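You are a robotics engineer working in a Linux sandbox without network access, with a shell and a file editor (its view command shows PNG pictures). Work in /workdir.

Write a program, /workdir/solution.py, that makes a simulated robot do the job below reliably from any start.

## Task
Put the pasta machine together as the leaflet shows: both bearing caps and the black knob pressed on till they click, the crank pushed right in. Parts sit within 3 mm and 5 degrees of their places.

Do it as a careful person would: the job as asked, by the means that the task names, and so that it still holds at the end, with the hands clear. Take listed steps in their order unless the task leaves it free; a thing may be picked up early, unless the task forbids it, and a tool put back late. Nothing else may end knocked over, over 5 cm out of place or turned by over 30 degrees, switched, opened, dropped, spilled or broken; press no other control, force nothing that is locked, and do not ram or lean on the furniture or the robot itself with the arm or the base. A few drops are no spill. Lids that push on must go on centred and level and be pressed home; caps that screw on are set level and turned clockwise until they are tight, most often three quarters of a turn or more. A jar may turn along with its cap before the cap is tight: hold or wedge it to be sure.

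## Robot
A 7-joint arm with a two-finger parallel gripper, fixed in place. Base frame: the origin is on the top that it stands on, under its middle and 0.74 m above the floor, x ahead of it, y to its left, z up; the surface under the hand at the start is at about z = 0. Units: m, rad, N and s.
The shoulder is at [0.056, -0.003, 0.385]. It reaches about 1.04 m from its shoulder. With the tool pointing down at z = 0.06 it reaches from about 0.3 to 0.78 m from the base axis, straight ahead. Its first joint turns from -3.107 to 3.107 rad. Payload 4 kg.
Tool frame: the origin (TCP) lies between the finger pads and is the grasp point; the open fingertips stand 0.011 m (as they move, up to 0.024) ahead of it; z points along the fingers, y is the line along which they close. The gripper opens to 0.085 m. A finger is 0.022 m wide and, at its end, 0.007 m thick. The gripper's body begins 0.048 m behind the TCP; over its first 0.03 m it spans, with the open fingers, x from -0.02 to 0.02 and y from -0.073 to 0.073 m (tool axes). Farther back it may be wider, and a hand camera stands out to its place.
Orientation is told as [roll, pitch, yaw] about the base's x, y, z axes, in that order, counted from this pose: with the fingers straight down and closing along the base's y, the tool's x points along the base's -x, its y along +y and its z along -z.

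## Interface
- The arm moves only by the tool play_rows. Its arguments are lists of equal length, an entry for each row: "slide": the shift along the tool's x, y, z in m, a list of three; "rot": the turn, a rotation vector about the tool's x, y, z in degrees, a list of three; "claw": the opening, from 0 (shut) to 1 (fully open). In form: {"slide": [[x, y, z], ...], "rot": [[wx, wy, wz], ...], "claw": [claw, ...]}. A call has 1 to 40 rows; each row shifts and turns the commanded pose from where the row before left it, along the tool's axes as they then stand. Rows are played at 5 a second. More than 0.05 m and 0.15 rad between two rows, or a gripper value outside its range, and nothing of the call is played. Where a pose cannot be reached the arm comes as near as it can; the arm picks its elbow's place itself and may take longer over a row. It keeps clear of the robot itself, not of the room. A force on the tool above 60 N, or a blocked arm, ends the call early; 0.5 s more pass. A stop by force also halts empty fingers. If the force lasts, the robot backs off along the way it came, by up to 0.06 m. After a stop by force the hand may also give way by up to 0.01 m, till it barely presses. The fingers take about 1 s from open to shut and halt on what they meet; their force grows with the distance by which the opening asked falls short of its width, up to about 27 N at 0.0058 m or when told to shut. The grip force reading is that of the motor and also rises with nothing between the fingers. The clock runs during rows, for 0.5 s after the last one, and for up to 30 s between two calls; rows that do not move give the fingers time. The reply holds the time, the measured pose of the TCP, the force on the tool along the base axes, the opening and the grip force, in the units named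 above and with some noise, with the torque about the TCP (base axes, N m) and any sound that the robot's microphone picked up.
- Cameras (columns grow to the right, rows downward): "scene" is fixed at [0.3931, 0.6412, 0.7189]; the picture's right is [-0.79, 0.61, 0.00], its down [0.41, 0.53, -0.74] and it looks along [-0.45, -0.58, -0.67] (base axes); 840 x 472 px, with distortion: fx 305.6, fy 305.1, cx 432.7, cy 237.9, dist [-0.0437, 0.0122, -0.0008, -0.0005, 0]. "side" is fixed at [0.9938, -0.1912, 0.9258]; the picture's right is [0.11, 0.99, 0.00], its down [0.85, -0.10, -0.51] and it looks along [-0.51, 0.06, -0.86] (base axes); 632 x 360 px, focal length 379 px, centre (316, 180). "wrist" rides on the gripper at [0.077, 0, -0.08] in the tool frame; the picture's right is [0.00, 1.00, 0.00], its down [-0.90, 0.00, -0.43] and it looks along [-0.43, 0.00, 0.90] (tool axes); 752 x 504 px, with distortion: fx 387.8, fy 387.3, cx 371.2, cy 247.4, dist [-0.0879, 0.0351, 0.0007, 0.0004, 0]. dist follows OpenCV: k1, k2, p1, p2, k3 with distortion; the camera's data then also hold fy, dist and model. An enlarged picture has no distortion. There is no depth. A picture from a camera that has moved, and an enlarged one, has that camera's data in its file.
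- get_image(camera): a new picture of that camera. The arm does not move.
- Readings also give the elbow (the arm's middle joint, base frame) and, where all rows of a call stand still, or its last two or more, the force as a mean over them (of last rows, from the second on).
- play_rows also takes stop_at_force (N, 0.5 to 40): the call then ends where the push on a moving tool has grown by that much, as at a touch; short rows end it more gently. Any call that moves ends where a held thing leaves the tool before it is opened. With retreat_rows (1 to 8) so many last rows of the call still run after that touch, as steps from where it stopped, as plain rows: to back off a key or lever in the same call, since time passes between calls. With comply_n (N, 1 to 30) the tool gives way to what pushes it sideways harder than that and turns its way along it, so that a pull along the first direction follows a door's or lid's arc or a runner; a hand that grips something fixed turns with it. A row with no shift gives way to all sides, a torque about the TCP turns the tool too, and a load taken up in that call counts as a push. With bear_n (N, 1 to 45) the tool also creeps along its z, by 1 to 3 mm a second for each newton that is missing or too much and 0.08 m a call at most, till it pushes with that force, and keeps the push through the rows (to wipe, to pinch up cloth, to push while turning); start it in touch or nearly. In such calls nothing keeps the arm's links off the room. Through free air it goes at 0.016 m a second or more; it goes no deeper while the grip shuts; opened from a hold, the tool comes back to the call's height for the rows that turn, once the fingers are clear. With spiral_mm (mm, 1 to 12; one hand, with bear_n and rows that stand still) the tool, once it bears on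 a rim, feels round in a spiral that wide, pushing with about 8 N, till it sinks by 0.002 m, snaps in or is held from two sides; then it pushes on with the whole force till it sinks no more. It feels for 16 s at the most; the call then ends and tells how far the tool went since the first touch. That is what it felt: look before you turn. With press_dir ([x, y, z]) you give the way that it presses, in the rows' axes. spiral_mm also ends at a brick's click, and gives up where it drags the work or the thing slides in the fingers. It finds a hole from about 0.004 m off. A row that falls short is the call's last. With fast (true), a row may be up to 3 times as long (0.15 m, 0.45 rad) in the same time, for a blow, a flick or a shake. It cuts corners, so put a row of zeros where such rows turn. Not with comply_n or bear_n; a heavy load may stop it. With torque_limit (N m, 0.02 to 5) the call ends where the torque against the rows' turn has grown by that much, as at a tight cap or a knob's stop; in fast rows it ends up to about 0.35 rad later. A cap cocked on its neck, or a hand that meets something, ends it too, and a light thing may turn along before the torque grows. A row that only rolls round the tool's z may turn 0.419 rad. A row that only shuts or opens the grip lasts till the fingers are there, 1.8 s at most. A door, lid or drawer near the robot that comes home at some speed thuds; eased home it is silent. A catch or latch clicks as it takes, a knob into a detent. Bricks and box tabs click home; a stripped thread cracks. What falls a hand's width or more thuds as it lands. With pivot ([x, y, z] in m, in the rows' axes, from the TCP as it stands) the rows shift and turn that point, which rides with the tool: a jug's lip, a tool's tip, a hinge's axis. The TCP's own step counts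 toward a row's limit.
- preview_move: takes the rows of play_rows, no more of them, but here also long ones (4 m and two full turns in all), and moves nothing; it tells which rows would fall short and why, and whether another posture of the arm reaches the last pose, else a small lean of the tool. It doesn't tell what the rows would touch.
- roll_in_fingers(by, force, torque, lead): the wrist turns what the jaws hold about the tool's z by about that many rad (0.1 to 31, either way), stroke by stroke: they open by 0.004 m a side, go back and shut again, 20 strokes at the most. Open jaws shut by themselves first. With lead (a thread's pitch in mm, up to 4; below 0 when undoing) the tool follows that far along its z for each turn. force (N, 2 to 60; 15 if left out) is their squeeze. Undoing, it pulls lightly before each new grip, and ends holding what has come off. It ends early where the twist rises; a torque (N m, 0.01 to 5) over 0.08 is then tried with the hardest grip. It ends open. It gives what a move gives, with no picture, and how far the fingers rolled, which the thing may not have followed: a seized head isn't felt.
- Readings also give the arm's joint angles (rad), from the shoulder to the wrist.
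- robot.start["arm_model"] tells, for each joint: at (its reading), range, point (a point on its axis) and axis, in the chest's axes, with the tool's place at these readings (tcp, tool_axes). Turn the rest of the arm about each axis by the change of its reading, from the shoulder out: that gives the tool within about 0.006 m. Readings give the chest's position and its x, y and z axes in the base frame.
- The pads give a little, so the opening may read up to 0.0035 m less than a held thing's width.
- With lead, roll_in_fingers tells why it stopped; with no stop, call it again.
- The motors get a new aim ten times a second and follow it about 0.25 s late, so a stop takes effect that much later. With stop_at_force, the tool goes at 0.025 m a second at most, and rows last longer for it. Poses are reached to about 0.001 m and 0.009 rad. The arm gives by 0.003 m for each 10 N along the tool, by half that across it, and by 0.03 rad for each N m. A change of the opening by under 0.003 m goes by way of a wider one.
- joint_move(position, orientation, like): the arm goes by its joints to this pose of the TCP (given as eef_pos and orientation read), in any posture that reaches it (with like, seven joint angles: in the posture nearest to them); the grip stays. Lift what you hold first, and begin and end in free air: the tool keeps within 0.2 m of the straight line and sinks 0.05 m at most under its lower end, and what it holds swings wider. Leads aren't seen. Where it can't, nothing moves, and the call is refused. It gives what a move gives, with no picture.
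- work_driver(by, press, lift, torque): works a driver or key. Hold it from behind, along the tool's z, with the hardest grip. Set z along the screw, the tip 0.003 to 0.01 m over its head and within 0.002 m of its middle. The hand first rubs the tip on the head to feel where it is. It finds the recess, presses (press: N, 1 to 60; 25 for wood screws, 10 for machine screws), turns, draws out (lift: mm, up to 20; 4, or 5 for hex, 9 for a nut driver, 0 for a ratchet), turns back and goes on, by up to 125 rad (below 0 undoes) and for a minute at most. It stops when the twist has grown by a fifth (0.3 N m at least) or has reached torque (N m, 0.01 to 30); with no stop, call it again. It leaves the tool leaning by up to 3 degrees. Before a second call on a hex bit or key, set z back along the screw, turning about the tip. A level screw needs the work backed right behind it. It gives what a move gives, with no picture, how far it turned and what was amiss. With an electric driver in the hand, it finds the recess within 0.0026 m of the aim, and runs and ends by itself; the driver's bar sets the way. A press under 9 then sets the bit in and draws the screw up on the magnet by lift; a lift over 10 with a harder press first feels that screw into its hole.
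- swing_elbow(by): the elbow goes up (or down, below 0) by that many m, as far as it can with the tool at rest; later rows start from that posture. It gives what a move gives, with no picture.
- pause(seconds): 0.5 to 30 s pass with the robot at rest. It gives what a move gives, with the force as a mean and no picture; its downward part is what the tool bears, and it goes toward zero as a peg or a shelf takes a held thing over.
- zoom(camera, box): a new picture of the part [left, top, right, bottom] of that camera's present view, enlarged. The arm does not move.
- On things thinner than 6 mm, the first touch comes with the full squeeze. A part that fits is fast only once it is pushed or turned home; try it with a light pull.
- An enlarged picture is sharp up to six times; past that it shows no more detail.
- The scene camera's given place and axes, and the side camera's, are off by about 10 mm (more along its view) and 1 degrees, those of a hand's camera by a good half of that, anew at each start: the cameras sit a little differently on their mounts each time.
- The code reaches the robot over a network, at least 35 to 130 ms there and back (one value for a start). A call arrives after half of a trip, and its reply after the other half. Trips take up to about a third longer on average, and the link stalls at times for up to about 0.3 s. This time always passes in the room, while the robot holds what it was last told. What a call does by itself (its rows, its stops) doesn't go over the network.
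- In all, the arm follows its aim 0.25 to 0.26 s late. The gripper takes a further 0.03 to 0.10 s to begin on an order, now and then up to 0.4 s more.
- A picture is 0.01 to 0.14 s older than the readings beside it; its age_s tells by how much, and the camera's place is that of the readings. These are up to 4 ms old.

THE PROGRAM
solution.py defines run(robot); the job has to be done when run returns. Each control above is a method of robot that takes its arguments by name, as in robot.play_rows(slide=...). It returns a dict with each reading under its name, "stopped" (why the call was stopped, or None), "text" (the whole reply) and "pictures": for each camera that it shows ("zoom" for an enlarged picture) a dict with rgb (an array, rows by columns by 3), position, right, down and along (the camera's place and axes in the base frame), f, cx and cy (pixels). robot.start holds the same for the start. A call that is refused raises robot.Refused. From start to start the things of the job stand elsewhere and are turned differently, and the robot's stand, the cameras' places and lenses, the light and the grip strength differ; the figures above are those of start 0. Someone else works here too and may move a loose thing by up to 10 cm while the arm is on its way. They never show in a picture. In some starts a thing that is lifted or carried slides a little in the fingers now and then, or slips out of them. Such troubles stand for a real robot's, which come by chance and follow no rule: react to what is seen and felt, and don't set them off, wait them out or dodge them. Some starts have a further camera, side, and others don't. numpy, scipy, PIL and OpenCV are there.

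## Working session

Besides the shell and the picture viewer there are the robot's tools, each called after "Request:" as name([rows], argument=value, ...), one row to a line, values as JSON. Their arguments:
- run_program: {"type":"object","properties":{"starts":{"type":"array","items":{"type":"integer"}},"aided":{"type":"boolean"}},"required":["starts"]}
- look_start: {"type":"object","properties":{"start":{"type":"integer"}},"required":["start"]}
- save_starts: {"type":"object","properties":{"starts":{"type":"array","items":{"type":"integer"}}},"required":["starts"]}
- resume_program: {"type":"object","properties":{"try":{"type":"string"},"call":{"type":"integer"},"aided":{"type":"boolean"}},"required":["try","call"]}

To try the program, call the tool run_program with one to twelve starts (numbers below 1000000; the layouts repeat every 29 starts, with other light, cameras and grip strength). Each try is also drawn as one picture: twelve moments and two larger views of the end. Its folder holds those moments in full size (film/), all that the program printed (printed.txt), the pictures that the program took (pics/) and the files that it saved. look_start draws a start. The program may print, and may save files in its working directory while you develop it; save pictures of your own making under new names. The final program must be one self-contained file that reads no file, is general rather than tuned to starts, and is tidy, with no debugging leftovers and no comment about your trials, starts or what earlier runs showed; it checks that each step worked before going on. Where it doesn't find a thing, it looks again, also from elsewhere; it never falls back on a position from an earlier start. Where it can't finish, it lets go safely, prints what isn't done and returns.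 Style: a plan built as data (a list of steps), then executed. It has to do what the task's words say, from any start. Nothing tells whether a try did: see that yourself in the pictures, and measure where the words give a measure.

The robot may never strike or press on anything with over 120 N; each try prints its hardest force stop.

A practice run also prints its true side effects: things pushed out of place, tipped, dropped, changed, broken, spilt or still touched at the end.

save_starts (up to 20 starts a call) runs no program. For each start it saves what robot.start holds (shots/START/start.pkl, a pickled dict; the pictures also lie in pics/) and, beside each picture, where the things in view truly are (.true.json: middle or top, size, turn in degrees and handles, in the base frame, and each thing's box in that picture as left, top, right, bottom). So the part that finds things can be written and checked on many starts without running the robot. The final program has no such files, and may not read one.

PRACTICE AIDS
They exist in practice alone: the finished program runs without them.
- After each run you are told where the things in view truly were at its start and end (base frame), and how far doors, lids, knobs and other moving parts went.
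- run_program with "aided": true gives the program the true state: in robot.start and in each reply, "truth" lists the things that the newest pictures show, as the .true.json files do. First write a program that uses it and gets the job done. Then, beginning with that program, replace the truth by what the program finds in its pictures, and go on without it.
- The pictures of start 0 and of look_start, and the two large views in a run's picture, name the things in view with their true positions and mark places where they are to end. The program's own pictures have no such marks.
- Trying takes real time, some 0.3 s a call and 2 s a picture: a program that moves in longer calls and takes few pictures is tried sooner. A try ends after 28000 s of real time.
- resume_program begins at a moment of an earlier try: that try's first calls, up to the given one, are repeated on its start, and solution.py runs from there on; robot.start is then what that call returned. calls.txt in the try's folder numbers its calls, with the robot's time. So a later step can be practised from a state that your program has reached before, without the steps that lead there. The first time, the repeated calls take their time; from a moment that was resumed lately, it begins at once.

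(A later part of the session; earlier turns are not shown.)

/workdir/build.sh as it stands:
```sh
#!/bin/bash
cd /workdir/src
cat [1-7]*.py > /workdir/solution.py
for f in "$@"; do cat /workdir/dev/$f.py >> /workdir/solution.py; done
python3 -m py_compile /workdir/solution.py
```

```bash
cd /workdir && cat src/70_job.py
```

```text
# ---------------------------------------------------------------- taking stock

# Each view is a target in the frame's axes, a heading away from the robot, a tilt and a distance.
OVERVIEWS = [((-200, 0, 0), 0, 25, 560), ((180, 0, 0), 0, 10, 560)]
FAR_VIEWS = [((0, -15, 60), 35, 15, 420), ((0, -15, 60), -20, 0, 290), ((0, -15, 60), -75, 10, 330)]
NEAR_VIEWS = [((0, -40, 50), -70, -20, 170), ((-90, 0, 100), -120, 0, 150), ((90, -10, 100), -120, 0, 150),
              ((90, -10, 100), 70, 10, 140), ((-90, 0, 100), 70, 10, 140), ((0, -40, 50), 120, -20, 180)]
REGIONS = [(0, -120, 0), (-250, -110, 0), (230, -110, 0), (230, 100, 0), (0, 120, 0), (-250, 100, 0)]
SEARCH_VIEWS = [(region, 0, 20, 380) for region in REGIONS]
FROM_ALL_SIDES = (-135, -10), (-65, -15), (0, 25), (0, -10), (65, -15), (135, -10)


class Stocktaker:
    """Looks over the table and tells the bench what is where."""

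    def __init__(self, hand):
        self.hand, self.bench = hand, hand.bench
        self.tint, self.measured = None, False

    def views(self, views):
        """Pictures from these views, or from poses like them; views that cannot be had are left out."""
        pictures = []
        for target, heading, tilt, distance in views:
            target = carry(self.bench.frame, np.array(target) * MM)
            poses = [view_of(target, bearing(target - SHOULDER) + heading, tilt + lean, distance + more)
                     for lean in (0, -15, 15, -25, 30) for more in (0, 25, 50, 100, -50)]
            with contextlib.suppress(NoWay):
                pictures.append(self.hand.look_from(poses))
        return pictures

    def find_frame(self):
        """Makes sure from high above that the frame is where it was, or else finds it."""
        bench, pictures = self.bench, []
        for heading in (0, -25, 25):
            target = carry(pose(SHOULDER * [1, 1, 0]) @ turn(Z, heading), np.array([0.38, 0, 0]))
            pictures.append(self.hand.look_from([view_of(target, heading, 25, 680)]))
            if self.tint is None:
                self.tint = table_tint(pictures[0])
            if bench.frame is not None:
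                found, support = refine(pictures, FRAME, bench.frame, bench.things(FRAME), bench.frame, ON_TABLE)
                note('frame check', support, apart(found, bench.frame))
                if support > 0.6:
                    if apart(found, bench.frame)[0] > 2.5 or apart(found, bench.frame)[1] > 1:
                        bench.frame, self.measured = found, False
                    return pictures
            found = Survey(pictures, self.tint, [(STAND, np.eye(4))]).find(FRAME)
            if found is not None:
                bench.frame, self.measured = found, False
                return pictures
        raise Trouble('the frame was not found')

    def measure_frame(self, pictures, earlier=()):
        """Sets the frame's pose and the camera's mount from these pictures, and corrects earlier ones by it."""
        bench, hand = self.bench, self.hand
        frame, mount, support = calibrate(pictures, FRAME, bench.frame, bench.things(FRAME), hand.mount)
        note('frame', len(pictures), frame, to_vector(mount), support)
        if support < 0.45:
            raise Trouble('the views of the frame do not agree')
        bench.frame, hand.mount = frame, mount
        for picture in earlier:
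            picture.pose = picture.stated @ mount

    def survey(self, pictures):
        """The parts that lie ready on the table."""
        bench = self.bench
        survey = Survey(pictures, self.tint, bench.things(LEAFLET, *bench.loose))
        leaflet = survey.find(LEAFLET)
        bench.leaflet = bench.leaflet if leaflet is None else leaflet
        found = [(kind, survey.find(kind.shape, kind.rests, 180 if 180 in kind.twins else 360))
                 for kind in PLAINEST_FIRST for _ in range(bench.wanted(kind))]
        return [Part(kind, T) for kind, T in found if T is not None]

    def take_stock(self):
        """Measures the frame, and lists the loose parts."""
        bench = self.bench
        pictures, far = [*self.find_frame(), *self.views(OVERVIEWS)], []
        if not self.measured:
            far = self.views(FAR_VIEWS)
            self.measure_frame(far, pictures)
        seen = self.survey(pictures + far)
        if not bench.loose and (bench.leaflet is None or len(seen) + len(bench.astray) < len(PLAN) - len(bench.fitted)):
            seen = self.survey(pictures + far + self.views(SEARCH_VIEWS))
        bench.update(seen)
        note('stock', *bench.loose, 'astray', *bench.astray)
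        if not self.measured:
            self.measure_frame(far + self.views(NEAR_VIEWS))
            self.measured = True

    def look_round(self, kind, place, distance, hints=()):
        """The likeliest poses of a part near this place, as seen from all sides."""
        bench = self.bench
        target = carry(inv(bench.frame), place) / MM
        with bench.instead(None, Part(kind, hints[0])) if hints else contextlib.nullcontext():
            pictures = self.views([(target, heading, tilt, distance) for heading, tilt in FROM_ALL_SIDES])
        found = sightings(Survey(pictures, self.tint, bench.things()), kind.shape, place, hints) if pictures else []
        for s in found[:4]: note('sighting', Part(kind, s.pose), s.evidence, s.share, bench.clearance(Part(kind, s.pose).skin), *pictures[:2 * (s is found[0])])
        return [sighting for sighting in found if bench.clearance(Part(kind, sighting.pose).skin) > -5]

    def hunt(self, kind):
        """Finds a part that may lie anyhow: first where it was last known to be, then all over the table."""
        bench = self.bench
        leads = [part.middle for part in reversed(bench.astray) if part.kind is kind]
        searched = []
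        for place in leads + [carry(bench.frame, np.array(region) * MM) for region in REGIONS]:
            if all(norm((place - other)[:2]) > 0.09 for other in searched):
                searched.append(place)
                hints = [s.pose for s in self.look_round(kind, place * [1, 1, 0] + 0.03 * UP, 320) if s.share > 0.2][:3]
                closer = self.look_round(kind, Part(kind, hints[0]).middle, 200, hints) if hints else []
                if closer and closer[0].share > 0.3:
                    bench.astray = [part for part in bench.astray if part.kind is not kind]
                    bench.loose.append(Part(kind, levelled(kind, closer[0].pose)))
                    return bench.loose[-1]
        raise Trouble('it was not found')


# ---------------------------------------------------------------- carrying out the plan

ATTEMPTS = 10
APPROACH = 28
NUDGES = [(0, 0, 0), (0, 0, 0), (0, 0.8, 0), (0, -0.8, 0), (0.8, 0, 0.8), (-0.8, 0, -0.8)]


def usual_grips(part):
    """The grips by which a part is put in."""
    kind = part.kind
    for side, tilt, offset in itertools.product(kind.sides, range(-60, 65, 5), kind.offsets):
        T = shift(*kind.hold) @ side @ shift(x=offset) @ TOOL_DOWN @ turn(Y, tilt)
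        slants = np.array([np.radians(tilt), np.arccos(np.clip(-(part.pose @ T)[Z, Z], -1, 1))])
        if np.abs(slants).max() < 1.1:
            past = np.min((kind.depth - 11 * np.abs(np.sin(slants))) / np.cos(slants))
            T = T @ shift(z=past - finger_reach(kind.width))
            yield Grip(abs(tilt - kind.tilt) / 10 + abs(offset) / 10 + strain(part.pose @ T), T, kind.width, kind.width + 14)


def any_grips(part):
    """The grips by which a part may be taken up, however it lies, with the hand clear of the table."""
    kind = part.kind
    for (line, width), twin, angle, side in itertools.product(kind.holds, kind.twins, range(0, 360, 10), EITHER_END):
        axes = turn(Z, twin) @ line @ turn(Y, angle) @ side
        slant = np.degrees(np.arccos(np.clip(-(part.pose @ axes)[Z, Z], -1, 1)))
        for past in (12, 8, 4, 1, -2) if slant < 78 else ():
            T = axes @ shift(z=past - finger_reach(width))
            if min(carry(part.pose @ T, hand_corners(gap))[:, Z].min() for gap in (width, width + 12)) > 1.2 * MM:
                lever = norm(np.cross(line[:3, 3] - kind.shape.middle, line[:3, Y])) / MM
                cost = (12 - past) ** 2 / 50 + lever * (1 + kind.weight) / 40 + (slant / 40) ** 2 + strain(part.pose @ T)
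                yield Grip(cost, T, width, width + 12)


def release(kind, tool, opening):
    """How a part held this way comes nearest to lying ready, with the hand clear of the table: a cost and two poses.

    The first is the pose in which to let go, tilted if need be; the second is the one into which it should then fall.
    """
    options, tilts = [], np.radians(np.arange(0, 140, 5))
    for rest in kind.rests:
        body, hand, back = carry(rest, kind.shape.hull), carry(rest @ tool, hand_corners(opening)), -(rest @ tool)[:3, Z]
        heading = turn(Z, bearing(back))[:3, :3]
        ups = np.outer(np.cos(tilts), UP) + np.outer(np.sin(tilts), heading[:, X])
        heights = np.maximum((body @ ups.T).min(0) - (hand @ ups.T).min(0) + MM, 0)
        slants = np.degrees(np.arccos(np.clip(ups @ back, -1, 1)))
        middle = carry(rest, kind.shape.middle)
        falls = heights + ups @ middle - (body @ ups.T).min(0) - (middle - body)[:, Z].max()
        costs = (np.degrees(tilts) / 8 + 4 * (tilts > 0) + heights / (2 * MM) + falls / MM * (2 + kind.weight) / 40
                 + (slants / 50) ** 2 + 99 * (slants > 78))
        i = costs.argmin()
        edge = pose(body[(body @ ups[i]).argmin()])
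        tipped = pose(edge[:3, 3] * [1, 1, 0] + heights[i] * UP) @ from_vector(np.r_[0, 0, 0, -tilts[i] * heading[:, Y]]) @ inv(edge)
        options.append((costs[i], tipped @ rest, pose(-body[:, Z].min() * UP) @ rest))
    return min(options, key=lambda option: option[0])


class Job:
    def __init__(self, robot):
        self.bench = Bench()
        self.hand = Hand(robot, self.bench)
        self.stocktaker = Stocktaker(self.hand)
        self.random, self.fumbles = np.random.default_rng(), 0

    # -------- picking up and setting down

    def whim(self):
        """A random cost that grows with each failed pick, so that other grips get their turn."""
        return self.random.normal() * min(self.fumbles, 3) / 2

    def room_for(self, part, grip):
        """How far the open hand stays from the things round the part as it comes to grip it, in mm."""
        tool = part.pose @ grip.pose
        return min(self.bench.hand_room(tool @ shift(z=-back), grip.opening - 2, part) for back in (0, 14, APPROACH))

    def fitting_grip(self, step, part):
        """The grip that suits both taking the part and putting it in, and the pose in which it goes in; or None."""
        bench, least, best = self.bench, np.inf, None
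        back = pose(bench.frame[:3, :3] @ step.way * 30 * MM)
        seats = [(rank, step.seat @ lean @ turn(Z, twin)) for rank, lean in enumerate(step.leans) for twin in step.kind.twins]
        options = [(grip.cost + rank + strain(bench.frame @ seat @ grip.pose) + self.whim() / 3, grip, seat)
                   for grip in usual_grips(part) if reachable(part.pose @ grip.pose) for rank, seat in seats]
        for cost, grip, seat in sorted(options, key=lambda option: option[0]):
            tool = bench.frame @ seat @ grip.pose
            if cost < least and reachable(back @ tool) and within_reach(tool) and within_reach(part.pose @ grip.pose):
                here, there = self.room_for(part, grip), bench.hand_room(tool, grip.width + step.slack, part)
                cost += max(0, 6 - here) + max(0, 7 - there) / 2
                if here > 0 and there > -3 and cost < least:
                    least, best = cost, (grip, seat)
        note('grip', least, best and self.room_for(part, best[0]), best and best[0].pose, best and joints_for(part.pose @ best[0].pose), best and joints_for(bench.frame @ best[1] @ best[0].pose))
        return best


    def places(self, step, part, tool, width, spots):
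        """Where to let go of a part held this way so that it can be fitted next, and how it should then lie."""
        bench, (_, tipped, lying) = self.bench, release(part.kind, tool, width + 12)
        roomy = (spot for spot in spots if reachable(T := spot @ tipped @ tool) and strain(T) < 1.7 and within_reach(T)
                 and all(bench.hand_room(pose(UP * 4 * MM) @ T @ shift(z=-back), width + 12, part) > 8 for back in (0, 40)))
        for spot in itertools.islice(roomy, 20):
            with bench.instead(part, Part(part.kind, spot @ lying)) as stand_in:
                suits = self.fitting_grip(step, stand_in)
            if suits:
                yield spot @ tipped, spot @ lying

    def righting_grip(self, step, part):
        """The grip that brings a part nearest to lying ready."""
        spots = self.bench.free_spots(part)
        options = [(grip.cost + release(part.kind, grip.pose, grip.opening)[0] + self.whim(), grip) for grip in any_grips(part)]
        clear = ((cost + max(0, 4 - room), grip) for cost, grip in sorted(options, key=lambda option: option[0])
                 if reachable(part.pose @ grip.pose) and grip.clears(part.kind.shape) and within_reach(part.pose @ grip.pose)
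                 and (room := self.room_for(part, grip)) > 0)
        for cost, grip in sorted(itertools.islice(clear, 24), key=lambda option: option[0]):
            if any(self.places(step, part, grip.pose, grip.width, spots)):
                note('righting', part, len(options), cost, grip.cost, grip.pose, grip.width, self.room_for(part, grip), release(part.kind, grip.pose, grip.opening)[1])
                return grip
        raise Trouble('there is no way to hold it')

    def look_at(self, part, picture):
        """Brings the pose of a loose part up to date."""
        shape, others, middle = part.kind.shape, self.bench.things(part), pose(part.middle)
        found = refine([picture], shape, part.pose, others, middle, ON_TABLE)[0]
        backing = Match(picture, shape, found, others, 4).backing(flat(found))
        note('look', Part(part.kind, found), picture, backing, to_vector(inv(middle) @ found @ inv(part.pose) @ middle))
        if backing < 0.42 or norm(carry(found, shape.middle) - part.middle) > 8 * MM:
            raise Trouble('it is not where it was')
        part.pose = found

    def reach_for(self, part, grip):
        """Closes the fingers on a loose part."""
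        hand = self.hand

        def tool(back=0):
            return part.pose @ grip.pose @ shift(z=-back)

        self.look_at(part, hand.look_from(aside @ raised(pose(UP * up * MM) @ tool(100 - up), 0)
                                          for aside in SIDESTEPS for up in (40, 70, 100)))
        hand.fingers(grip.opening)
        hand.travel(tool(APPROACH))
        hand.settle(tool(APPROACH), 1.0)
        self.look_at(part, hand.photo())
        if not hand.feel(tool(), 4, 6):
            hand.settle(tool(), 0.8, 2)
        elif apart(hand.tool, tool())[0] > 2.5:
            hand.play(straight(hand.aim, tool(APPROACH), 6))
            raise Trouble('the fingers met something on their way')
        hand.fingers(0)
        note('closed', hand.gap, hand.reply['grasp_force'], hand.reply['contact_force'], to_vector(inv(tool()) @ hand.tool))
        if not max(grip.width - 7, 0.5) < hand.gap < grip.width + 4:
            hand.fingers(grip.opening)
            hand.play(straight(hand.aim, tool(APPROACH), 6))
            raise Trouble('the fingers did not close on it')

    def pick(self, part, grip):
        hand, bench = self.hand, self.bench
        try:
            self.reach_for(part, grip)
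        except Trouble:
            self.fumbles += 1
            bench.lose(part)
            raise
        bench.loose.remove(part)
        hand.held, hand.in_hand, hand.width, hand.clicked = part, inv(hand.tool) @ part.pose, grip.width, False
        if bench.clearance(part.skin + UP * part.kind.lift * MM) > 6:
            hand.shift_by(UP * part.kind.lift, 6)
        else:
            hand.draw_out(45)
        hand.look_at_held()

    def set_aside(self, step):
        """Sets the held part down on a free spot, lying as nearly ready as the grip allows."""
        hand, bench = self.hand, self.bench
        part = Part(hand.held.kind, hand.tool @ hand.in_hand)
        for tipped, part.pose in self.places(step, part, inv(hand.in_hand), hand.width, bench.free_spots(part)):
            if any(hand.ways(pose(UP * 20 * MM) @ tipped @ inv(hand.in_hand), 0, 15)):
                break
        else:
            hand.put_down()
            raise Trouble('there is no place to set it down')
        hand.travel(pose(UP * 20 * MM) @ tipped @ inv(hand.in_hand))
        hand.look_at_held()
        ready = max(apart(tipped, part.pose)) < 2
        hand.feel(pose(UP * 4 * MM) @ tipped @ inv(hand.in_hand), 4, 6)
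        hand.feel(pose(UP * -3 * MM * ready) @ tipped @ inv(hand.in_hand), 1.2, 5)
        note('aside', ready, tipped, hand.tool @ hand.in_hand, hand.reply['text'])
        bench.loose.append(part)
        hand.let_go(12, 20 if ready else 45)
        if not ready:
            hand.rise()
            bench.lose(part)

    # -------- putting in

    def follow_frame(self, pictures, others):
        """Checks that the frame is still there, and follows it if it has been shifted a little."""
        bench = self.bench
        found, support = confirm(pictures, FRAME, bench.frame, others, bench.frame, STANDING_STILL, ON_TABLE)
        note('local', to_vector(inv(bench.frame) @ found), support)
        distance, angle = apart(found, bench.frame)
        if support < 0.5:
            self.stocktaker.measured = False
            raise Trouble('the frame is not where it was')
        if distance > 1 or angle > 0.5:
            bench.frame = found

    def put_in(self, step, seat):
        """Brings the held part through the step's gates to its seat, by sight and by touch."""
        hand, bench = self.hand, self.bench

        def tool_for(distance, nudge=(0, 0, 0)):
            return bench.frame @ shift(*(np.multiply(step.way, distance) + nudge)) @ seat @ inv(hand.in_hand)

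        def distance():
            return (inv(bench.frame) @ hand.tool @ hand.in_hand - seat)[:3, 3] @ step.way / MM

        def enters(gate, nudge):
            hand.feel(tool_for(gate + 4), 4, 7)
            hand.look_at_held()
            hand.settle(tool_for(gate + 2, nudge))
            before = hand.in_hand
            hand.feel(tool_for(gate - 4, nudge), 1.2, 7)
            hand.look_at_held()
            note('entered', gate, to_vector(inv(bench.frame @ seat) @ hand.tool @ hand.in_hand), hand.reply['text'])
            return apart(before, hand.in_hand)[1] < 1.5 and distance() < max(gate - 2.5, 2.5)

        def sinks():
            if distance() > 5:
                hand.feel(tool_for(3), 4, 7)
            for pace, force in ((1, 7), (0.6, 4), (0.6, 8)):
                hand.feel(tool_for(-2.5), pace, force)
                hand.look_at_held()
                note('down', to_vector(inv(bench.frame @ seat) @ hand.tool @ hand.in_hand), hand.reply['text'])
                if distance() < 2.8 or hand.clicked:
                    return True
            return distance() < 5

        hand.travel(tool_for(step.gates[0] + 14))
        picture = hand.look_at_held()
        self.follow_frame([picture], [*bench.things(FRAME), (step.kind.shape, hand.tool @ hand.in_hand)])
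        try:
            if not all(any(enters(gate, nudge) for nudge in NUDGES) for gate in step.gates) or not sinks():
                raise Trouble('it does not go in')
        except Trouble:
            hand.play(straight(hand.aim, tool_for(step.gates[0] + 14), 4))
            raise
        bench.fitted.append(step)
        hand.let_go(step.slack)


    # -------- pushing home and checking

    def press(self, step, force):
        """Presses on the middle of a fitted part with the fingertips."""
        hand, seat, (gap, height) = self.hand, self.bench.frame @ step.seat, step.press
        poses = [(abs(tilt) / 5, seat @ shift(z=height) @ side @ TOOL_DOWN @ turn(Y, tilt) @ shift(z=-finger_reach(gap)))
                 for side in step.kind.sides for tilt in range(-20, 25, 5)]
        poses = [(cost + strain(T) + apart(T, hand.aim)[1] / 60, T) for cost, T in poses
                 if within_reach(T) and self.bench.hand_room(T, gap, step) > 1]
        if not poses:
            raise Trouble('there is no room to press on it')
        top = min(poses, key=lambda option: option[0])[1]
        over = pose(UP * 12 * MM) @ top
        if apart(hand.aim, over)[0] > 25 or apart(hand.aim, over)[1] > 12:
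            hand.travel(pose(UP * 25 * MM) @ top)
        hand.fingers(gap)
        hand.settle(over, 1, 1)
        hand.feel(pose(UP * -0.6 * force * MM) @ top, 1, force)
        note('press', to_vector(inv(top) @ hand.tool), hand.reply['contact_force'], hand.reply['text'])
        hand.go(straight(hand.aim, over, 8))

    def push_crank_in(self, step):
        """Takes the hanging crank at its bend, which sets its arm upright, lifts it level and pushes it right in."""
        hand, bench = self.hand, self.bench
        part = self.inspect(step)
        seat = bench.frame @ step.seat
        hanging = part.pose @ turn(X, -np.degrees(to_vector(inv(seat) @ part.pose)[3]))
        grips = [shift(52, 18, 0) @ turn(X, -90) @ turn(Z, heading) @ turn(Y, tilt) @ shift(z=-finger_reach(10))
                 for heading in (0, 180) for tilt in (0, -10, 10, -20, 20)]
        grips = [T for T in grips if within_reach(hanging @ T) and bench.hand_room(seat @ T, 40, step) > 3]
        if not grips:
            raise Trouble('there is no room to push it')
        grip = min(grips, key=lambda T: strain(hanging @ T))
        hand.travel(pose(UP * 0.05) @ hanging @ grip)
        hand.fingers(40)
        hand.feel(hanging @ grip, 4, 6)
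        hand.settle(hanging @ grip)
        hand.fingers(0)
        note('regrip', hand.gap, hand.reply['contact_force'], inv(bench.frame) @ hanging)
        if abs(hand.gap - CRANK.width) < 4:
            level = seat @ inv(hanging) @ hand.tool
            hand.settle(pose(seat[:3, X] * (inv(seat) @ hanging)[X, 3]) @ level, 0.5, 2)
            hand.feel(pose(seat[:3, X] * -6 * MM) @ level, 0.7, 8)
            note('pushed', to_vector(inv(seat) @ hand.tool @ inv(level) @ seat), hand.reply['contact_force'], hand.reply['text'])
        hand.fingers(18)
        hand.shift_by(-20 * hand.aim[:3, Z], 7)

    def disown(self, step):
        """Counts the step's part as astray, unless it has clicked on."""
        if not self.hand.clicked:
            self.bench.fitted.remove(step)
            self.bench.lose(Part(step.kind, self.bench.frame @ step.seat))

    def inspect(self, step):
        """The part at the step's place, as seen from above and from the front."""
        hand, bench, shape = self.hand, self.bench, step.kind.shape
        middle = carry(bench.frame @ step.seat, shape.middle)
        pictures = []
        for headings, tilts in (((0, 180), (10, 0, 20)), ((-90, -65, -115), (-20, -10))):
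            views = [(rank / 4, view_of(middle, bearing(bench.frame[:3, X]) + heading, tilt, distance))
                     for rank, (distance, tilt) in enumerate(itertools.product((180, 220, 260), tilts)) for heading in headings]
            views.sort(key=lambda view: view[0] + np.abs(joints_for(view[1]) - hand.joints).max() / 4)
            pictures.append(hand.look_from(T for _, T in views))
        self.follow_frame(pictures, bench.things(FRAME))
        seat = bench.frame @ step.seat
        found, support = confirm(pictures, shape, seat, bench.things(step), seat, SITTING, ASKEW)
        note('seated', Part(step.kind, found), *pictures, support, to_vector(inv(seat) @ found))
        if support < 0.55:
            self.disown(step)
            raise Trouble('it is not to be seen at its place')
        return Part(step.kind, found)

    def sits(self, step):
        offset = to_vector(inv(self.inspect(step).pose) @ self.bench.frame @ step.seat)
        if step.kind.spin is not None:
            offset[3 + step.kind.spin] = 0
        return norm(offset[:3]) < 2.5 * MM and np.degrees(norm(offset[3:])) < 4.2

    def drive_home(self, step):
        if step.kind is CRANK:
            self.push_crank_in(step)
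        for _ in range(2):
            if step.clicks and not self.hand.clicked:
                self.press(step, 40)
        if step.clicks and not self.hand.clicked:
            raise Trouble('no click was heard')
        if self.sits(step):
            return
        if step.press:
            self.press(step, 8)
            if self.sits(step):
                return
        if step.kind is not CRANK:
            self.disown(step)
        raise Trouble('it does not sit in its place')

    # -------- the steps


    def fetch(self, kind):
        """The part of this kind to take next. One that has gone astray comes first."""
        bench = self.bench
        parts = [part for part in bench.loose if part.kind is kind]
        if len(parts) < bench.wanted(kind):
            return self.stocktaker.hunt(kind)
        return min(parts, key=lambda part: norm(part.pose[:3, 3]))

    def advance(self, step):
        """Does the step, or else brings its part to where it can be done from. Tells whether the step is done."""
        if step not in self.bench.fitted:
            part = self.fetch(step.kind)
            choice = self.fitting_grip(step, part)
            if not choice:
                self.pick(part, self.righting_grip(step, part))
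                self.set_aside(step)
                return False
            self.pick(part, choice[0])
            self.put_in(step, choice[1])
        self.drive_home(step)
        return True

    def free_hand(self, step):
        """Sets down whatever the hand holds and rises clear of the table."""
        if self.hand.held:
            self.set_aside(step)
        self.hand.rise()

    def carry_out(self, step):
        """Tries the step, taking stock anew after any trouble. Gives the trouble that remained, if any."""
        hand, trouble, self.fumbles = self.hand, None, 0
        for _ in range(ATTEMPTS):
            try:
                if trouble or not self.stocktaker.measured:
                    self.free_hand(step)
                    self.stocktaker.take_stock()
                trouble = None
                if self.advance(step):
                    return None
            except Trouble as error:
                note('TROUBLE', str(error), self.hand.reply['text'])
                trouble = error
                if isinstance(error, Slip) and hand.held:
                    self.bench.lose(Part(hand.held.kind, hand.tool @ hand.in_hand))
                    hand.held = None
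        return trouble or Trouble('it could not be turned the right way up')


def run(robot):
    job = Job(robot)
    for index, step in enumerate(PLAN):
        note('STEP', step.title)
        trouble = job.carry_out(step)
        if trouble:
            print(f'Not done: {step.title} ({trouble}).')
            for later in PLAN[index + 1:]:
                print(f'Not done: {later.title}.')
            break
    else:
        print('The pasta machine is put together.')
    with contextlib.suppress(Trouble):
        job.free_hand(step)
```

```bash
cd /workdir && ./build.sh dbg odd && echo ok
```

```text
ok
```

Request:
run_program(starts=[0,1,2,3], aided=true)

```text
start 0: the program ran to its end; ended at 384 s after 162 calls; force stops 0; side effects: mill tray is still touched; picture: runs/027_start0/film.png
truly, at the start (base frame, m): crumb tray middle [0.391, 0.101, 0.01], turned 142.0 degrees; scraper middle [0.745, -0.231, 0.012], turned 124.0 degrees; steel roller middle [0.66, -0.338, 0.02], turned 40.0 degrees; scraper middle [0.703, -0.27, 0.012], turned 138.0 degrees; steel roller middle [0.615, -0.376, 0.02], turned 40.0 degrees; hopper middle [0.582, -0.459, 0.023], turned 129.0 degrees; hopper lid middle [0.325, 0.04, 0.017], turned 143.0 degrees; noodle attachment middle [0.223, 0.017, 0.026], turned 130.0 degrees; crank middle [0.187, -0.269, 0.009], turned 138.0 degrees; bearing cap middle [0.545, -0.098, 0.021], turned -151.0 degrees; bearing cap middle [0.571, -0.031, 0.021], turned -151.0 degrees; gap knob middle [0.623, -0.089, 0.01], turned -47.0 degrees; leaflet middle [0.394, -0.508, 0.133], turned 132.0 degrees; pasta machine frame middle [0.455, -0.172, 0.058], turned 135.0 degrees
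truly, at the end (base frame, m): crumb tray middle [0.421, 0.089, 0.266], turned 134.0 degrees; scraper middle [0.745, -0.231, 0.012], turned 124.0 degrees; steel roller middle [0.66, -0.338, 0.02], turned 40.0 degrees; scraper middle [0.703, -0.27, 0.012], turned 138.0 degrees; steel roller middle [0.615, -0.376, 0.02], turned 40.0 degrees; hopper middle [0.582, -0.459, 0.023], turned 129.0 degrees; hopper lid middle [0.325, 0.04, 0.017], turned 143.0 degrees; noodle attachment middle [0.223, 0.017, 0.026], turned 130.0 degrees; crank middle [0.187, -0.269, 0.009], turned 138.0 degrees; bearing cap middle [0.545, -0.098, 0.021], turned -151.0 degrees; bearing cap middle [0.571, -0.031, 0.021], turned -151.0 degrees; gap knob middle [0.623, -0.089, 0.01], turned -47.0 degrees; pasta machine frame middle [0.455, -0.172, 0.058], turned 135.0 degrees
CASE crumb tray 180
  hunt crumb tray views 12 err 0 tilt 179 true 180 at [ 200. -181.   10.]
 righting 90
108 TROUBLE crumb tray bet - there is no clear way
108 TROUBLE crumb tray bet - there is no clear way
108 TROUBLE crumb tray bet - there is no clear way
108 TROUBLE crumb tray bet - there is no clear way
 FAILED
CASE bearing cap y
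108 TROUBLE left bearing c - there is no clear way
108 TROUBLE left bearing c - there is no clear way
108 TROUBLE left bearing c - there is no clear way
 righting 108
108 TROUBLE left bearing c - there is no clear way
108 TROUBLE left bearing c - there is no clear way
108 TROUBLE left bearing c - there is no clear way
108 TROUBLE left bearing c - there is no clear way
 FAILED
CASE scraper 90
108 TROUBLE rear scraper i - there is no clear way
108 TROUBLE rear scraper i - there is no clear way
108 TROUBLE rear scraper i - there is no clear way
 righting 108
108 TROUBLE rear scraper i - there is no clear way
108 TROUBLE rear scraper i - there is no clear way
108 TROUBLE rear scraper i - there is no clear way
108 TROUBLE rear scraper i - there is no clear way
 FAILED

start 1: the program ran to its end; ended at 1504 s after 576 calls; force stops 0; side effects: none; picture: runs/027_start1/film.png
truly, at the start (base frame, m): crumb tray middle [0.405, 0.116, 0.01], turned 133.0 degrees; scraper middle [0.76, -0.251, 0.012], turned 130.0 degrees; steel roller middle [0.677, -0.342, 0.02], turned 45.0 degrees; scraper middle [0.727, -0.303, 0.012], turned 129.0 degrees; steel roller middle [0.635, -0.385, 0.02], turned 45.0 degrees; hopper middle [0.559, -0.495, 0.023], turned 150.0 degrees; hopper lid middle [0.296, 0.062, 0.017], turned 133.0 degrees; noodle attachment middle [0.19, 0.026, 0.026], turned 129.0 degrees; crank middle [0.158, -0.159, 0.009], turned 129.0 degrees; bearing cap middle [0.579, -0.045, 0.021], turned -148.0 degrees; bearing cap middle [0.502, -0.039, 0.021], turned -140.0 degrees; gap knob middle [0.612, -0.154, 0.01], turned -25.0 degrees; leaflet middle [0.286, -0.475, 0.133], turned 137.0 degrees; pasta machine frame middle [0.455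, -0.173, 0.058], turned 135.0 degrees
truly, at the end (base frame, m): crumb tray middle [0.405, 0.116, 0.01], turned 133.0 degrees; scraper middle [0.76, -0.251, 0.012], turned 130.0 degrees; steel roller middle [0.677, -0.342, 0.02], turned 45.0 degrees; scraper middle [0.727, -0.303, 0.012], turned 129.0 degrees; steel roller middle [0.635, -0.385, 0.02], turned 45.0 degrees; hopper middle [0.547, -0.448, 0.023], turned -16.0 degrees; hopper lid middle [0.291, 0.068, 0.017], turned 149.0 degrees; noodle attachment middle [0.19, 0.026, 0.026], turned 129.0 degrees; crank middle [0.158, -0.159, 0.009], turned 129.0 degrees; bearing cap middle [0.579, -0.045, 0.021], turned -148.0 degrees; bearing cap middle [0.501, -0.039, 0.021], turned -139.0 degrees; gap knob middle [0.448, -0.35, 0.01], turned -149.0 degrees; pasta machine frame middle [0.455, -0.173, 0.058], turned 135.0 degrees
CASE gap knob 180
  hunt gap knob views 12 err 0 tilt 90 true 90 at [  90. -162.   16.]
  hunt gap knob views 12 err 0 tilt 180 true 180 at [-151.   82.   10.]
 righting 160
  hunt gap knob views 12 err 1 tilt 91 true 90 at [-136.  113.   16.]
  hunt gap knob views 12 err 0 tilt 1 true 0 at [-129.  111.   10.]
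 RIGHTED after 2
CASE hopper 90
  hunt hopper views 12 err 0 tilt 79 true 79 at [-267.  141.   22.]
 righting 353
  hunt hopper views 12 err 1 tilt 0 true 0 at [-269.  110.   23.]
 RIGHTED after 1
CASE hopper lid 130
  hunt hopper lid views 12 err 1 tilt 23 true 22 at [302. -55.  34.]
485 TROUBLE lid onto the h - there is no place to set it down
  hunt hopper lid views 12 err 1 tilt 0 true 0 at [300. -63.  16.]
 righting 539
  hunt hopper lid views 12 err 1 tilt 0 true 0 at [277. -74.  16.]
 RIGHTED after 0

start 2: the program ran to its end; ended at 947 s after 347 calls; force stops 0; side effects: none; picture: runs/027_start2/film.png
truly, at the start (base frame, m): crumb tray middle [0.358, 0.158, 0.01], turned 138.0 degrees; scraper middle [0.754, -0.272, 0.012], turned 131.0 degrees; steel roller middle [0.689, -0.342, 0.02], turned 42.0 degrees; scraper middle [0.716, -0.288, 0.012], turned 135.0 degrees; steel roller middle [0.644, -0.382, 0.02], turned 42.0 degrees; hopper middle [0.537, -0.459, 0.023], turned 148.0 degrees; hopper lid middle [0.292, 0.069, 0.017], turned 135.0 degrees; noodle attachment middle [0.23, 0.018, 0.026], turned 139.0 degrees; crank middle [0.182, -0.157, 0.009], turned 139.0 degrees; bearing cap middle [0.617, -0.086, 0.021], turned -163.0 degrees; bearing cap middle [0.515, -0.006, 0.021], turned -113.0 degrees; gap knob middle [0.637, -0.185, 0.01], turned -69.0 degrees; pasta machine frame middle [0.455, -0.172, 0.058], turned 135.0 degrees; roller rest middle [0.667, -0.362, 0.007], turned 132.0 degrees
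truly, at the end (base frame, m): crumb tray middle [0.358, 0.158, 0.01], turned 138.0 degrees; scraper middle [0.754, -0.272, 0.012], turned 131.0 degrees; steel roller middle [0.689, -0.342, 0.02], turned 42.0 degrees; scraper middle [0.716, -0.288, 0.012], turned 135.0 degrees; steel roller middle [0.644, -0.382, 0.02], turned 42.0 degrees; hopper middle [0.401, -0.334, 0.023], turned 135.0 degrees; hopper lid middle [0.292, 0.069, 0.017], turned 135.0 degrees; noodle attachment middle [0.301, -0.089, 0.026], turned -149.0 degrees; crank middle [0.182, -0.157, 0.009], turned 139.0 degrees; bearing cap middle [0.617, -0.086, 0.021], turned -163.0 degrees; bearing cap middle [0.507, 0.012, 0.021], turned 45.0 degrees; gap knob middle [0.637, -0.185, 0.01], turned -69.0 degrees; pasta machine frame middle [0.455, -0.172, 0.058], turned 135.0 degrees; leaflet middle [0.313, -0.515, 0.133], turned 143.0 degrees; roller rest middle [0.667, -0.362, 0.007], turned 132.0 degrees
CASE noodle attachment 90
  hunt noodle attachment views 12 err 1 tilt 0 true 0 at [159.  30.  25.]
91 TROUBLE noodle attachm - there is no way to hold it
92 TROUBLE noodle attachm - there is no way to hold it
 righting 92
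 RIGHTED after 0
CASE bearing cap 90
  hunt bearing cap views 12 err 1 tilt 90 true 90 at [  85. -179.   26.]
 righting 160
  hunt bearing cap views 12 err 1 tilt 0 true 0 at [  85. -187.   21.]
 RIGHTED after 1
CASE hopper 180
239 TROUBLE hopper onto th - there is no place to set it down
  hunt hopper views 12 err 0 tilt 0 true 0 at [-268.  126.   23.]
290 TROUBLE hopper onto th - there is no place to set it down
  hunt hopper views 12 err 1 tilt 0 true 0 at [-270.  126.   23.]
338 TROUBLE hopper onto th - there is no room for the hand
 righting 338
 RIGHTED after 0

start 3: the program ran to its end; ended at 1055 s after 416 calls; force stops 0; side effects: none; picture: runs/027_start3/film.png
truly, at the start (base frame, m): crumb tray middle [0.342, 0.151, 0.01], turned 125.0 degrees; scraper middle [0.781, -0.273, 0.012], turned 149.0 degrees; steel roller middle [0.666, -0.322, 0.02], turned 48.0 degrees; scraper middle [0.718, -0.297, 0.012], turned 134.0 degrees; steel roller middle [0.625, -0.367, 0.02], turned 48.0 degrees; hopper middle [0.599, -0.474, 0.023], turned 128.0 degrees; hopper lid middle [0.331, 0.029, 0.017], turned 131.0 degrees; noodle attachment middle [0.238, 0.003, 0.026], turned 133.0 degrees; crank middle [0.136, -0.2, 0.009], turned 144.0 degrees; bearing cap middle [0.554, -0.073, 0.021], turned -129.0 degrees; bearing cap middle [0.438, 0.029, 0.021], turned -147.0 degrees; gap knob middle [0.645, -0.112, 0.01], turned -47.0 degrees; pasta machine frame middle [0.455, -0.173, 0.058], turned 135.0 degrees
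truly, at the end (base frame, m): crumb tray middle [0.339, 0.132, 0.01], turned 136.0 degrees; scraper middle [0.781, -0.273, 0.012], turned 149.0 degrees; steel roller middle [0.666, -0.322, 0.02], turned 48.0 degrees; scraper middle [0.718, -0.297, 0.012], turned 134.0 degrees; steel roller middle [0.625, -0.367, 0.02], turned 48.0 degrees; hopper middle [0.624, -0.48, 0.023], turned 126.0 degrees; hopper lid middle [0.331, 0.029, 0.017], turned 131.0 degrees; noodle attachment middle [0.403, -0.308, 0.026], turned 136.0 degrees; crank middle [0.136, -0.2, 0.009], turned 144.0 degrees; bearing cap middle [0.554, -0.073, 0.021], turned -129.0 degrees; bearing cap middle [0.438, 0.029, 0.021], turned -147.0 degrees; gap knob middle [0.492, -0.029, 0.01], turned 113.0 degrees; pasta machine frame middle [0.455, -0.173, 0.058], turned 135.0 degrees
CASE noodle attachment 180
  hunt noodle attachment views 12 err 0 tilt 23 true 24 at [-242.  107.   53.]
108 TROUBLE noodle attachm - there is no room for the hand
108 TROUBLE noodle attachm - there is no room for the hand
 righting 108
 RIGHTED after 0
CASE gap knob 90
  hunt gap knob views 12 err 1 tilt 91 true 90 at [  70. -156.   16.]
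 righting 179
  hunt gap knob views 12 err 0 tilt 2 true 0 at [  67. -148.   10.]
 RIGHTED after 1
CASE crumb tray 90
  hunt crumb tray views 12 err 0 tilt 0 true 0 at [ 289. -150.   10.]
  hunt crumb tray views 12 err 1 tilt 0 true 0 at [ 288. -152.   10.]
 righting 382
  hunt crumb tray views 12 err 1 tilt 0 true 0 at [ 288. -153.    9.]
 RIGHTED after 0
```

```bash
cd /workdir && cut -c1-330 runs/027_start0/log.txt | sed -n 1,200p | grep -v "^ *[0-9]* [0-9]*s find" | tail -50
```

```text
 108 263s travel 0.28 0.28 [-0.13  0.68 -0.01  1.56 -0.41  1.48 -0.51] [-0.16  1.02  0.    1.46 -0.62  1.87  2.78]
 108 263s TROUBLE there is no clear way 
 108 263s grip 6.03 15.95 <[-4.1   0.   30.31] [180. -15.   0.]> [ 0.1   0.94  0.    1.96 -0.47  0.45  2.71] [-0.45  0.7   0.    1.96  0.35  0.25 -0.67]
 108 263s travel 0.28 0.10 [-0.13  0.68 -0.01  1.56 -0.41  1.48 -0.51] [-0.16  1.4   0.    1.29 -0.59  1.69  2.91]
 108 263s travel 0.28 0.21 [-0.13  0.68 -0.01  1.56 -0.41  1.48 -0.51] [-0.16  1.16  0.    1.42 -0.6   1.78  2.85]
 108 263s travel 0.28 0.28 [-0.13  0.68 -0.01  1.56 -0.41  1.48 -0.51] [-0.16  1.02  0.    1.46 -0.62  1.87  2.78]
 108 263s TROUBLE there is no clear way 
 108 263s grip 6.03 15.95 <[-4.1   0.   30.31] [180. -15.   0.]> [ 0.1   0.94  0.    1.96 -0.47  0.45  2.71] [-0.45  0.7   0.    1.96  0.35  0.25 -0.67]
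 108 263s travel 0.28 0.10 [-0.13  0.68 -0.01  1.56 -0.41  1.48 -0.51] [-0.16  1.4   0.    1.29 -0.59  1.69  2.91]
 108 263s travel 0.28 0.21 [-0.13  0.68 -0.01  1.56 -0.41  1.48 -0.51] [-0.16  1.16  0.    1.42 -0.6   1.78  2.85]
 108 263s travel 0.28 0.28 [-0.13  0.68 -0.01  1.56 -0.41  1.48 -0.51] [-0.16  1.02  0.    1.46 -0.62  1.87  2.78]
 108 263s TROUBLE there is no clear way 
 108 263s grip 6.03 15.95 <[-4.1   0.   30.31] [180. -15.   0.]> [ 0.1   0.94  0.    1.96 -0.47  0.45  2.71] [-0.45  0.7   0.    1.96  0.35  0.25 -0.67]
 108 263s travel 0.28 0.10 [-0.13  0.68 -0.01  1.56 -0.41  1.48 -0.51] [-0.16  1.4   0.    1.29 -0.59  1.69  2.91]
 108 263s travel 0.28 0.21 [-0.13  0.68 -0.01  1.56 -0.41  1.48 -0.51] [-0.16  1.16  0.    1.42 -0.6   1.78  2.85]
 108 263s travel 0.28 0.28 [-0.13  0.68 -0.01  1.56 -0.41  1.48 -0.51] [-0.16  1.02  0.    1.46 -0.62  1.87  2.78]
 108 263s TROUBLE there is no clear way 
 108 263s STEP rear scraper into its slots
 108 263s travel 0.28 0.10 [-0.13  0.68 -0.01  1.56 -0.41  1.48 -0.51] [-0.16  1.4   0.    1.29 -0.59  1.69  2.91]
 108 263s travel 0.28 0.21 [-0.13  0.68 -0.01  1.56 -0.41  1.48 -0.51] [-0.16  1.16  0.    1.42 -0.6   1.78  2.85]
 108 263s travel 0.28 0.28 [-0.13  0.68 -0.01  1.56 -0.41  1.48 -0.51] [-0.16  1.02  0.    1.46 -0.62  1.87  2.78]
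 108 263s TROUBLE there is no clear way 
 108 263s travel 0.28 0.10 [-0.13  0.68 -0.01  1.56 -0.41  1.48 -0.51] [-0.16  1.4   0.    1.29 -0.59  1.69  2.91]
 108 263s travel 0.28 0.21 [-0.13  0.68 -0.01  1.56 -0.41  1.48 -0.51] [-0.16  1.16  0.    1.42 -0.6   1.78  2.85]
 108 263s travel 0.28 0.28 [-0.13  0.68 -0.01  1.56 -0.41  1.48 -0.51] [-0.16  1.02  0.    1.46 -0.62  1.87  2.78]
 108 263s TROUBLE there is no clear way 
 108 263s travel 0.28 0.10 [-0.13  0.68 -0.01  1.56 -0.41  1.48 -0.51] [-0.16  1.4   0.    1.29 -0.59  1.69  2.91]
 108 263s travel 0.28 0.21 [-0.13  0.68 -0.01  1.56 -0.41  1.48 -0.51] [-0.16  1.16  0.    1.42 -0.6   1.78  2.85]
 108 263s travel 0.28 0.28 [-0.13  0.68 -0.01  1.56 -0.41  1.48 -0.51] [-0.16  1.02  0.    1.46 -0.62  1.87  2.78]
 108 263s TROUBLE there is no clear way 
 108 263s grip 1.95 15.95 <[-4.1   0.   30.31] [180. -15.   0.]> [ 0.1   0.94  0.    1.96 -0.47  0.45  2.71] [-0.4   0.71  0.    2.25 -1.03 -0.11  0.66]
 108 263s travel 0.28 0.10 [-0.13  0.68 -0.01  1.56 -0.41  1.48 -0.51] [-0.16  1.4   0.    1.29 -0.59  1.69  2.91]
 108 263s travel 0.28 0.21 [-0.13  0.68 -0.01  1.56 -0.41  1.48 -0.51] [-0.16  1.16  0.    1.42 -0.6   1.78  2.85]
 108 263s travel 0.28 0.28 [-0.13  0.68 -0.01  1.56 -0.41  1.48 -0.51] [-0.16  1.02  0.    1.46 -0.62  1.87  2.78]
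 108 263s TROUBLE there is no clear way 
 108 263s grip 1.95 15.95 <[-4.1   0.   30.31] [180. -15.   0.]> [ 0.1   0.94  0.    1.96 -0.47  0.45  2.71] [-0.4   0.71  0.    2.25 -1.03 -0.11  0.66]
 108 263s travel 0.28 0.10 [-0.13  0.68 -0.01  1.56 -0.41  1.48 -0.51] [-0.16  1.4   0.    1.29 -0.59  1.69  2.91]
 108 263s travel 0.28 0.21 [-0.13  0.68 -0.01  1.56 -0.41  1.48 -0.51] [-0.16  1.16  0.    1.42 -0.6   1.78  2.85]
 108 263s travel 0.28 0.28 [-0.13  0.68 -0.01  1.56 -0.41  1.48 -0.51] [-0.16  1.02  0.    1.46 -0.62  1.87  2.78]
 108 263s TROUBLE there is no clear way 
 108 263s grip 1.95 15.95 <[-4.1   0.   30.31] [180. -15.   0.]> [ 0.1   0.94  0.    1.96 -0.47  0.45  2.71] [-0.4   0.71  0.    2.25 -1.03 -0.11  0.66]
 108 263s travel 0.28 0.10 [-0.13  0.68 -0.01  1.56 -0.41  1.48 -0.51] [-0.16  1.4   0.    1.29 -0.59  1.69  2.91]
 108 263s travel 0.28 0.21 [-0.13  0.68 -0.01  1.56 -0.41  1.48 -0.51] [-0.16  1.16  0.    1.42 -0.6   1.78  2.85]
 108 263s travel 0.28 0.28 [-0.13  0.68 -0.01  1.56 -0.41  1.48 -0.51] [-0.16  1.02  0.    1.46 -0.62  1.87  2.78]
 108 263s TROUBLE there is no clear way 
 108 263s grip 1.95 15.95 <[-4.1   0.   30.31] [180. -15.   0.]> [ 0.1   0.94  0.    1.96 -0.47  0.45  2.71] [-0.4   0.71  0.    2.25 -1.03 -0.11  0.66]
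 108 263s travel 0.28 0.10 [-0.13  0.68 -0.01  1.56 -0.41  1.48 -0.51] [-0.16  1.4   0.    1.29 -0.59  1.69  2.91]
 108 263s travel 0.28 0.21 [-0.13  0.68 -0.01  1.56 -0.41  1.48 -0.51] [-0.16  1.16  0.    1.42 -0.6   1.78  2.85]
 108 263s travel 0.28 0.28 [-0.13  0.68 -0.01  1.56 -0.41  1.48 -0.51] [-0.16  1.02  0.    1.46 -0.62  1.87  2.78]
 108 263s TROUBLE there is no clear way 
```

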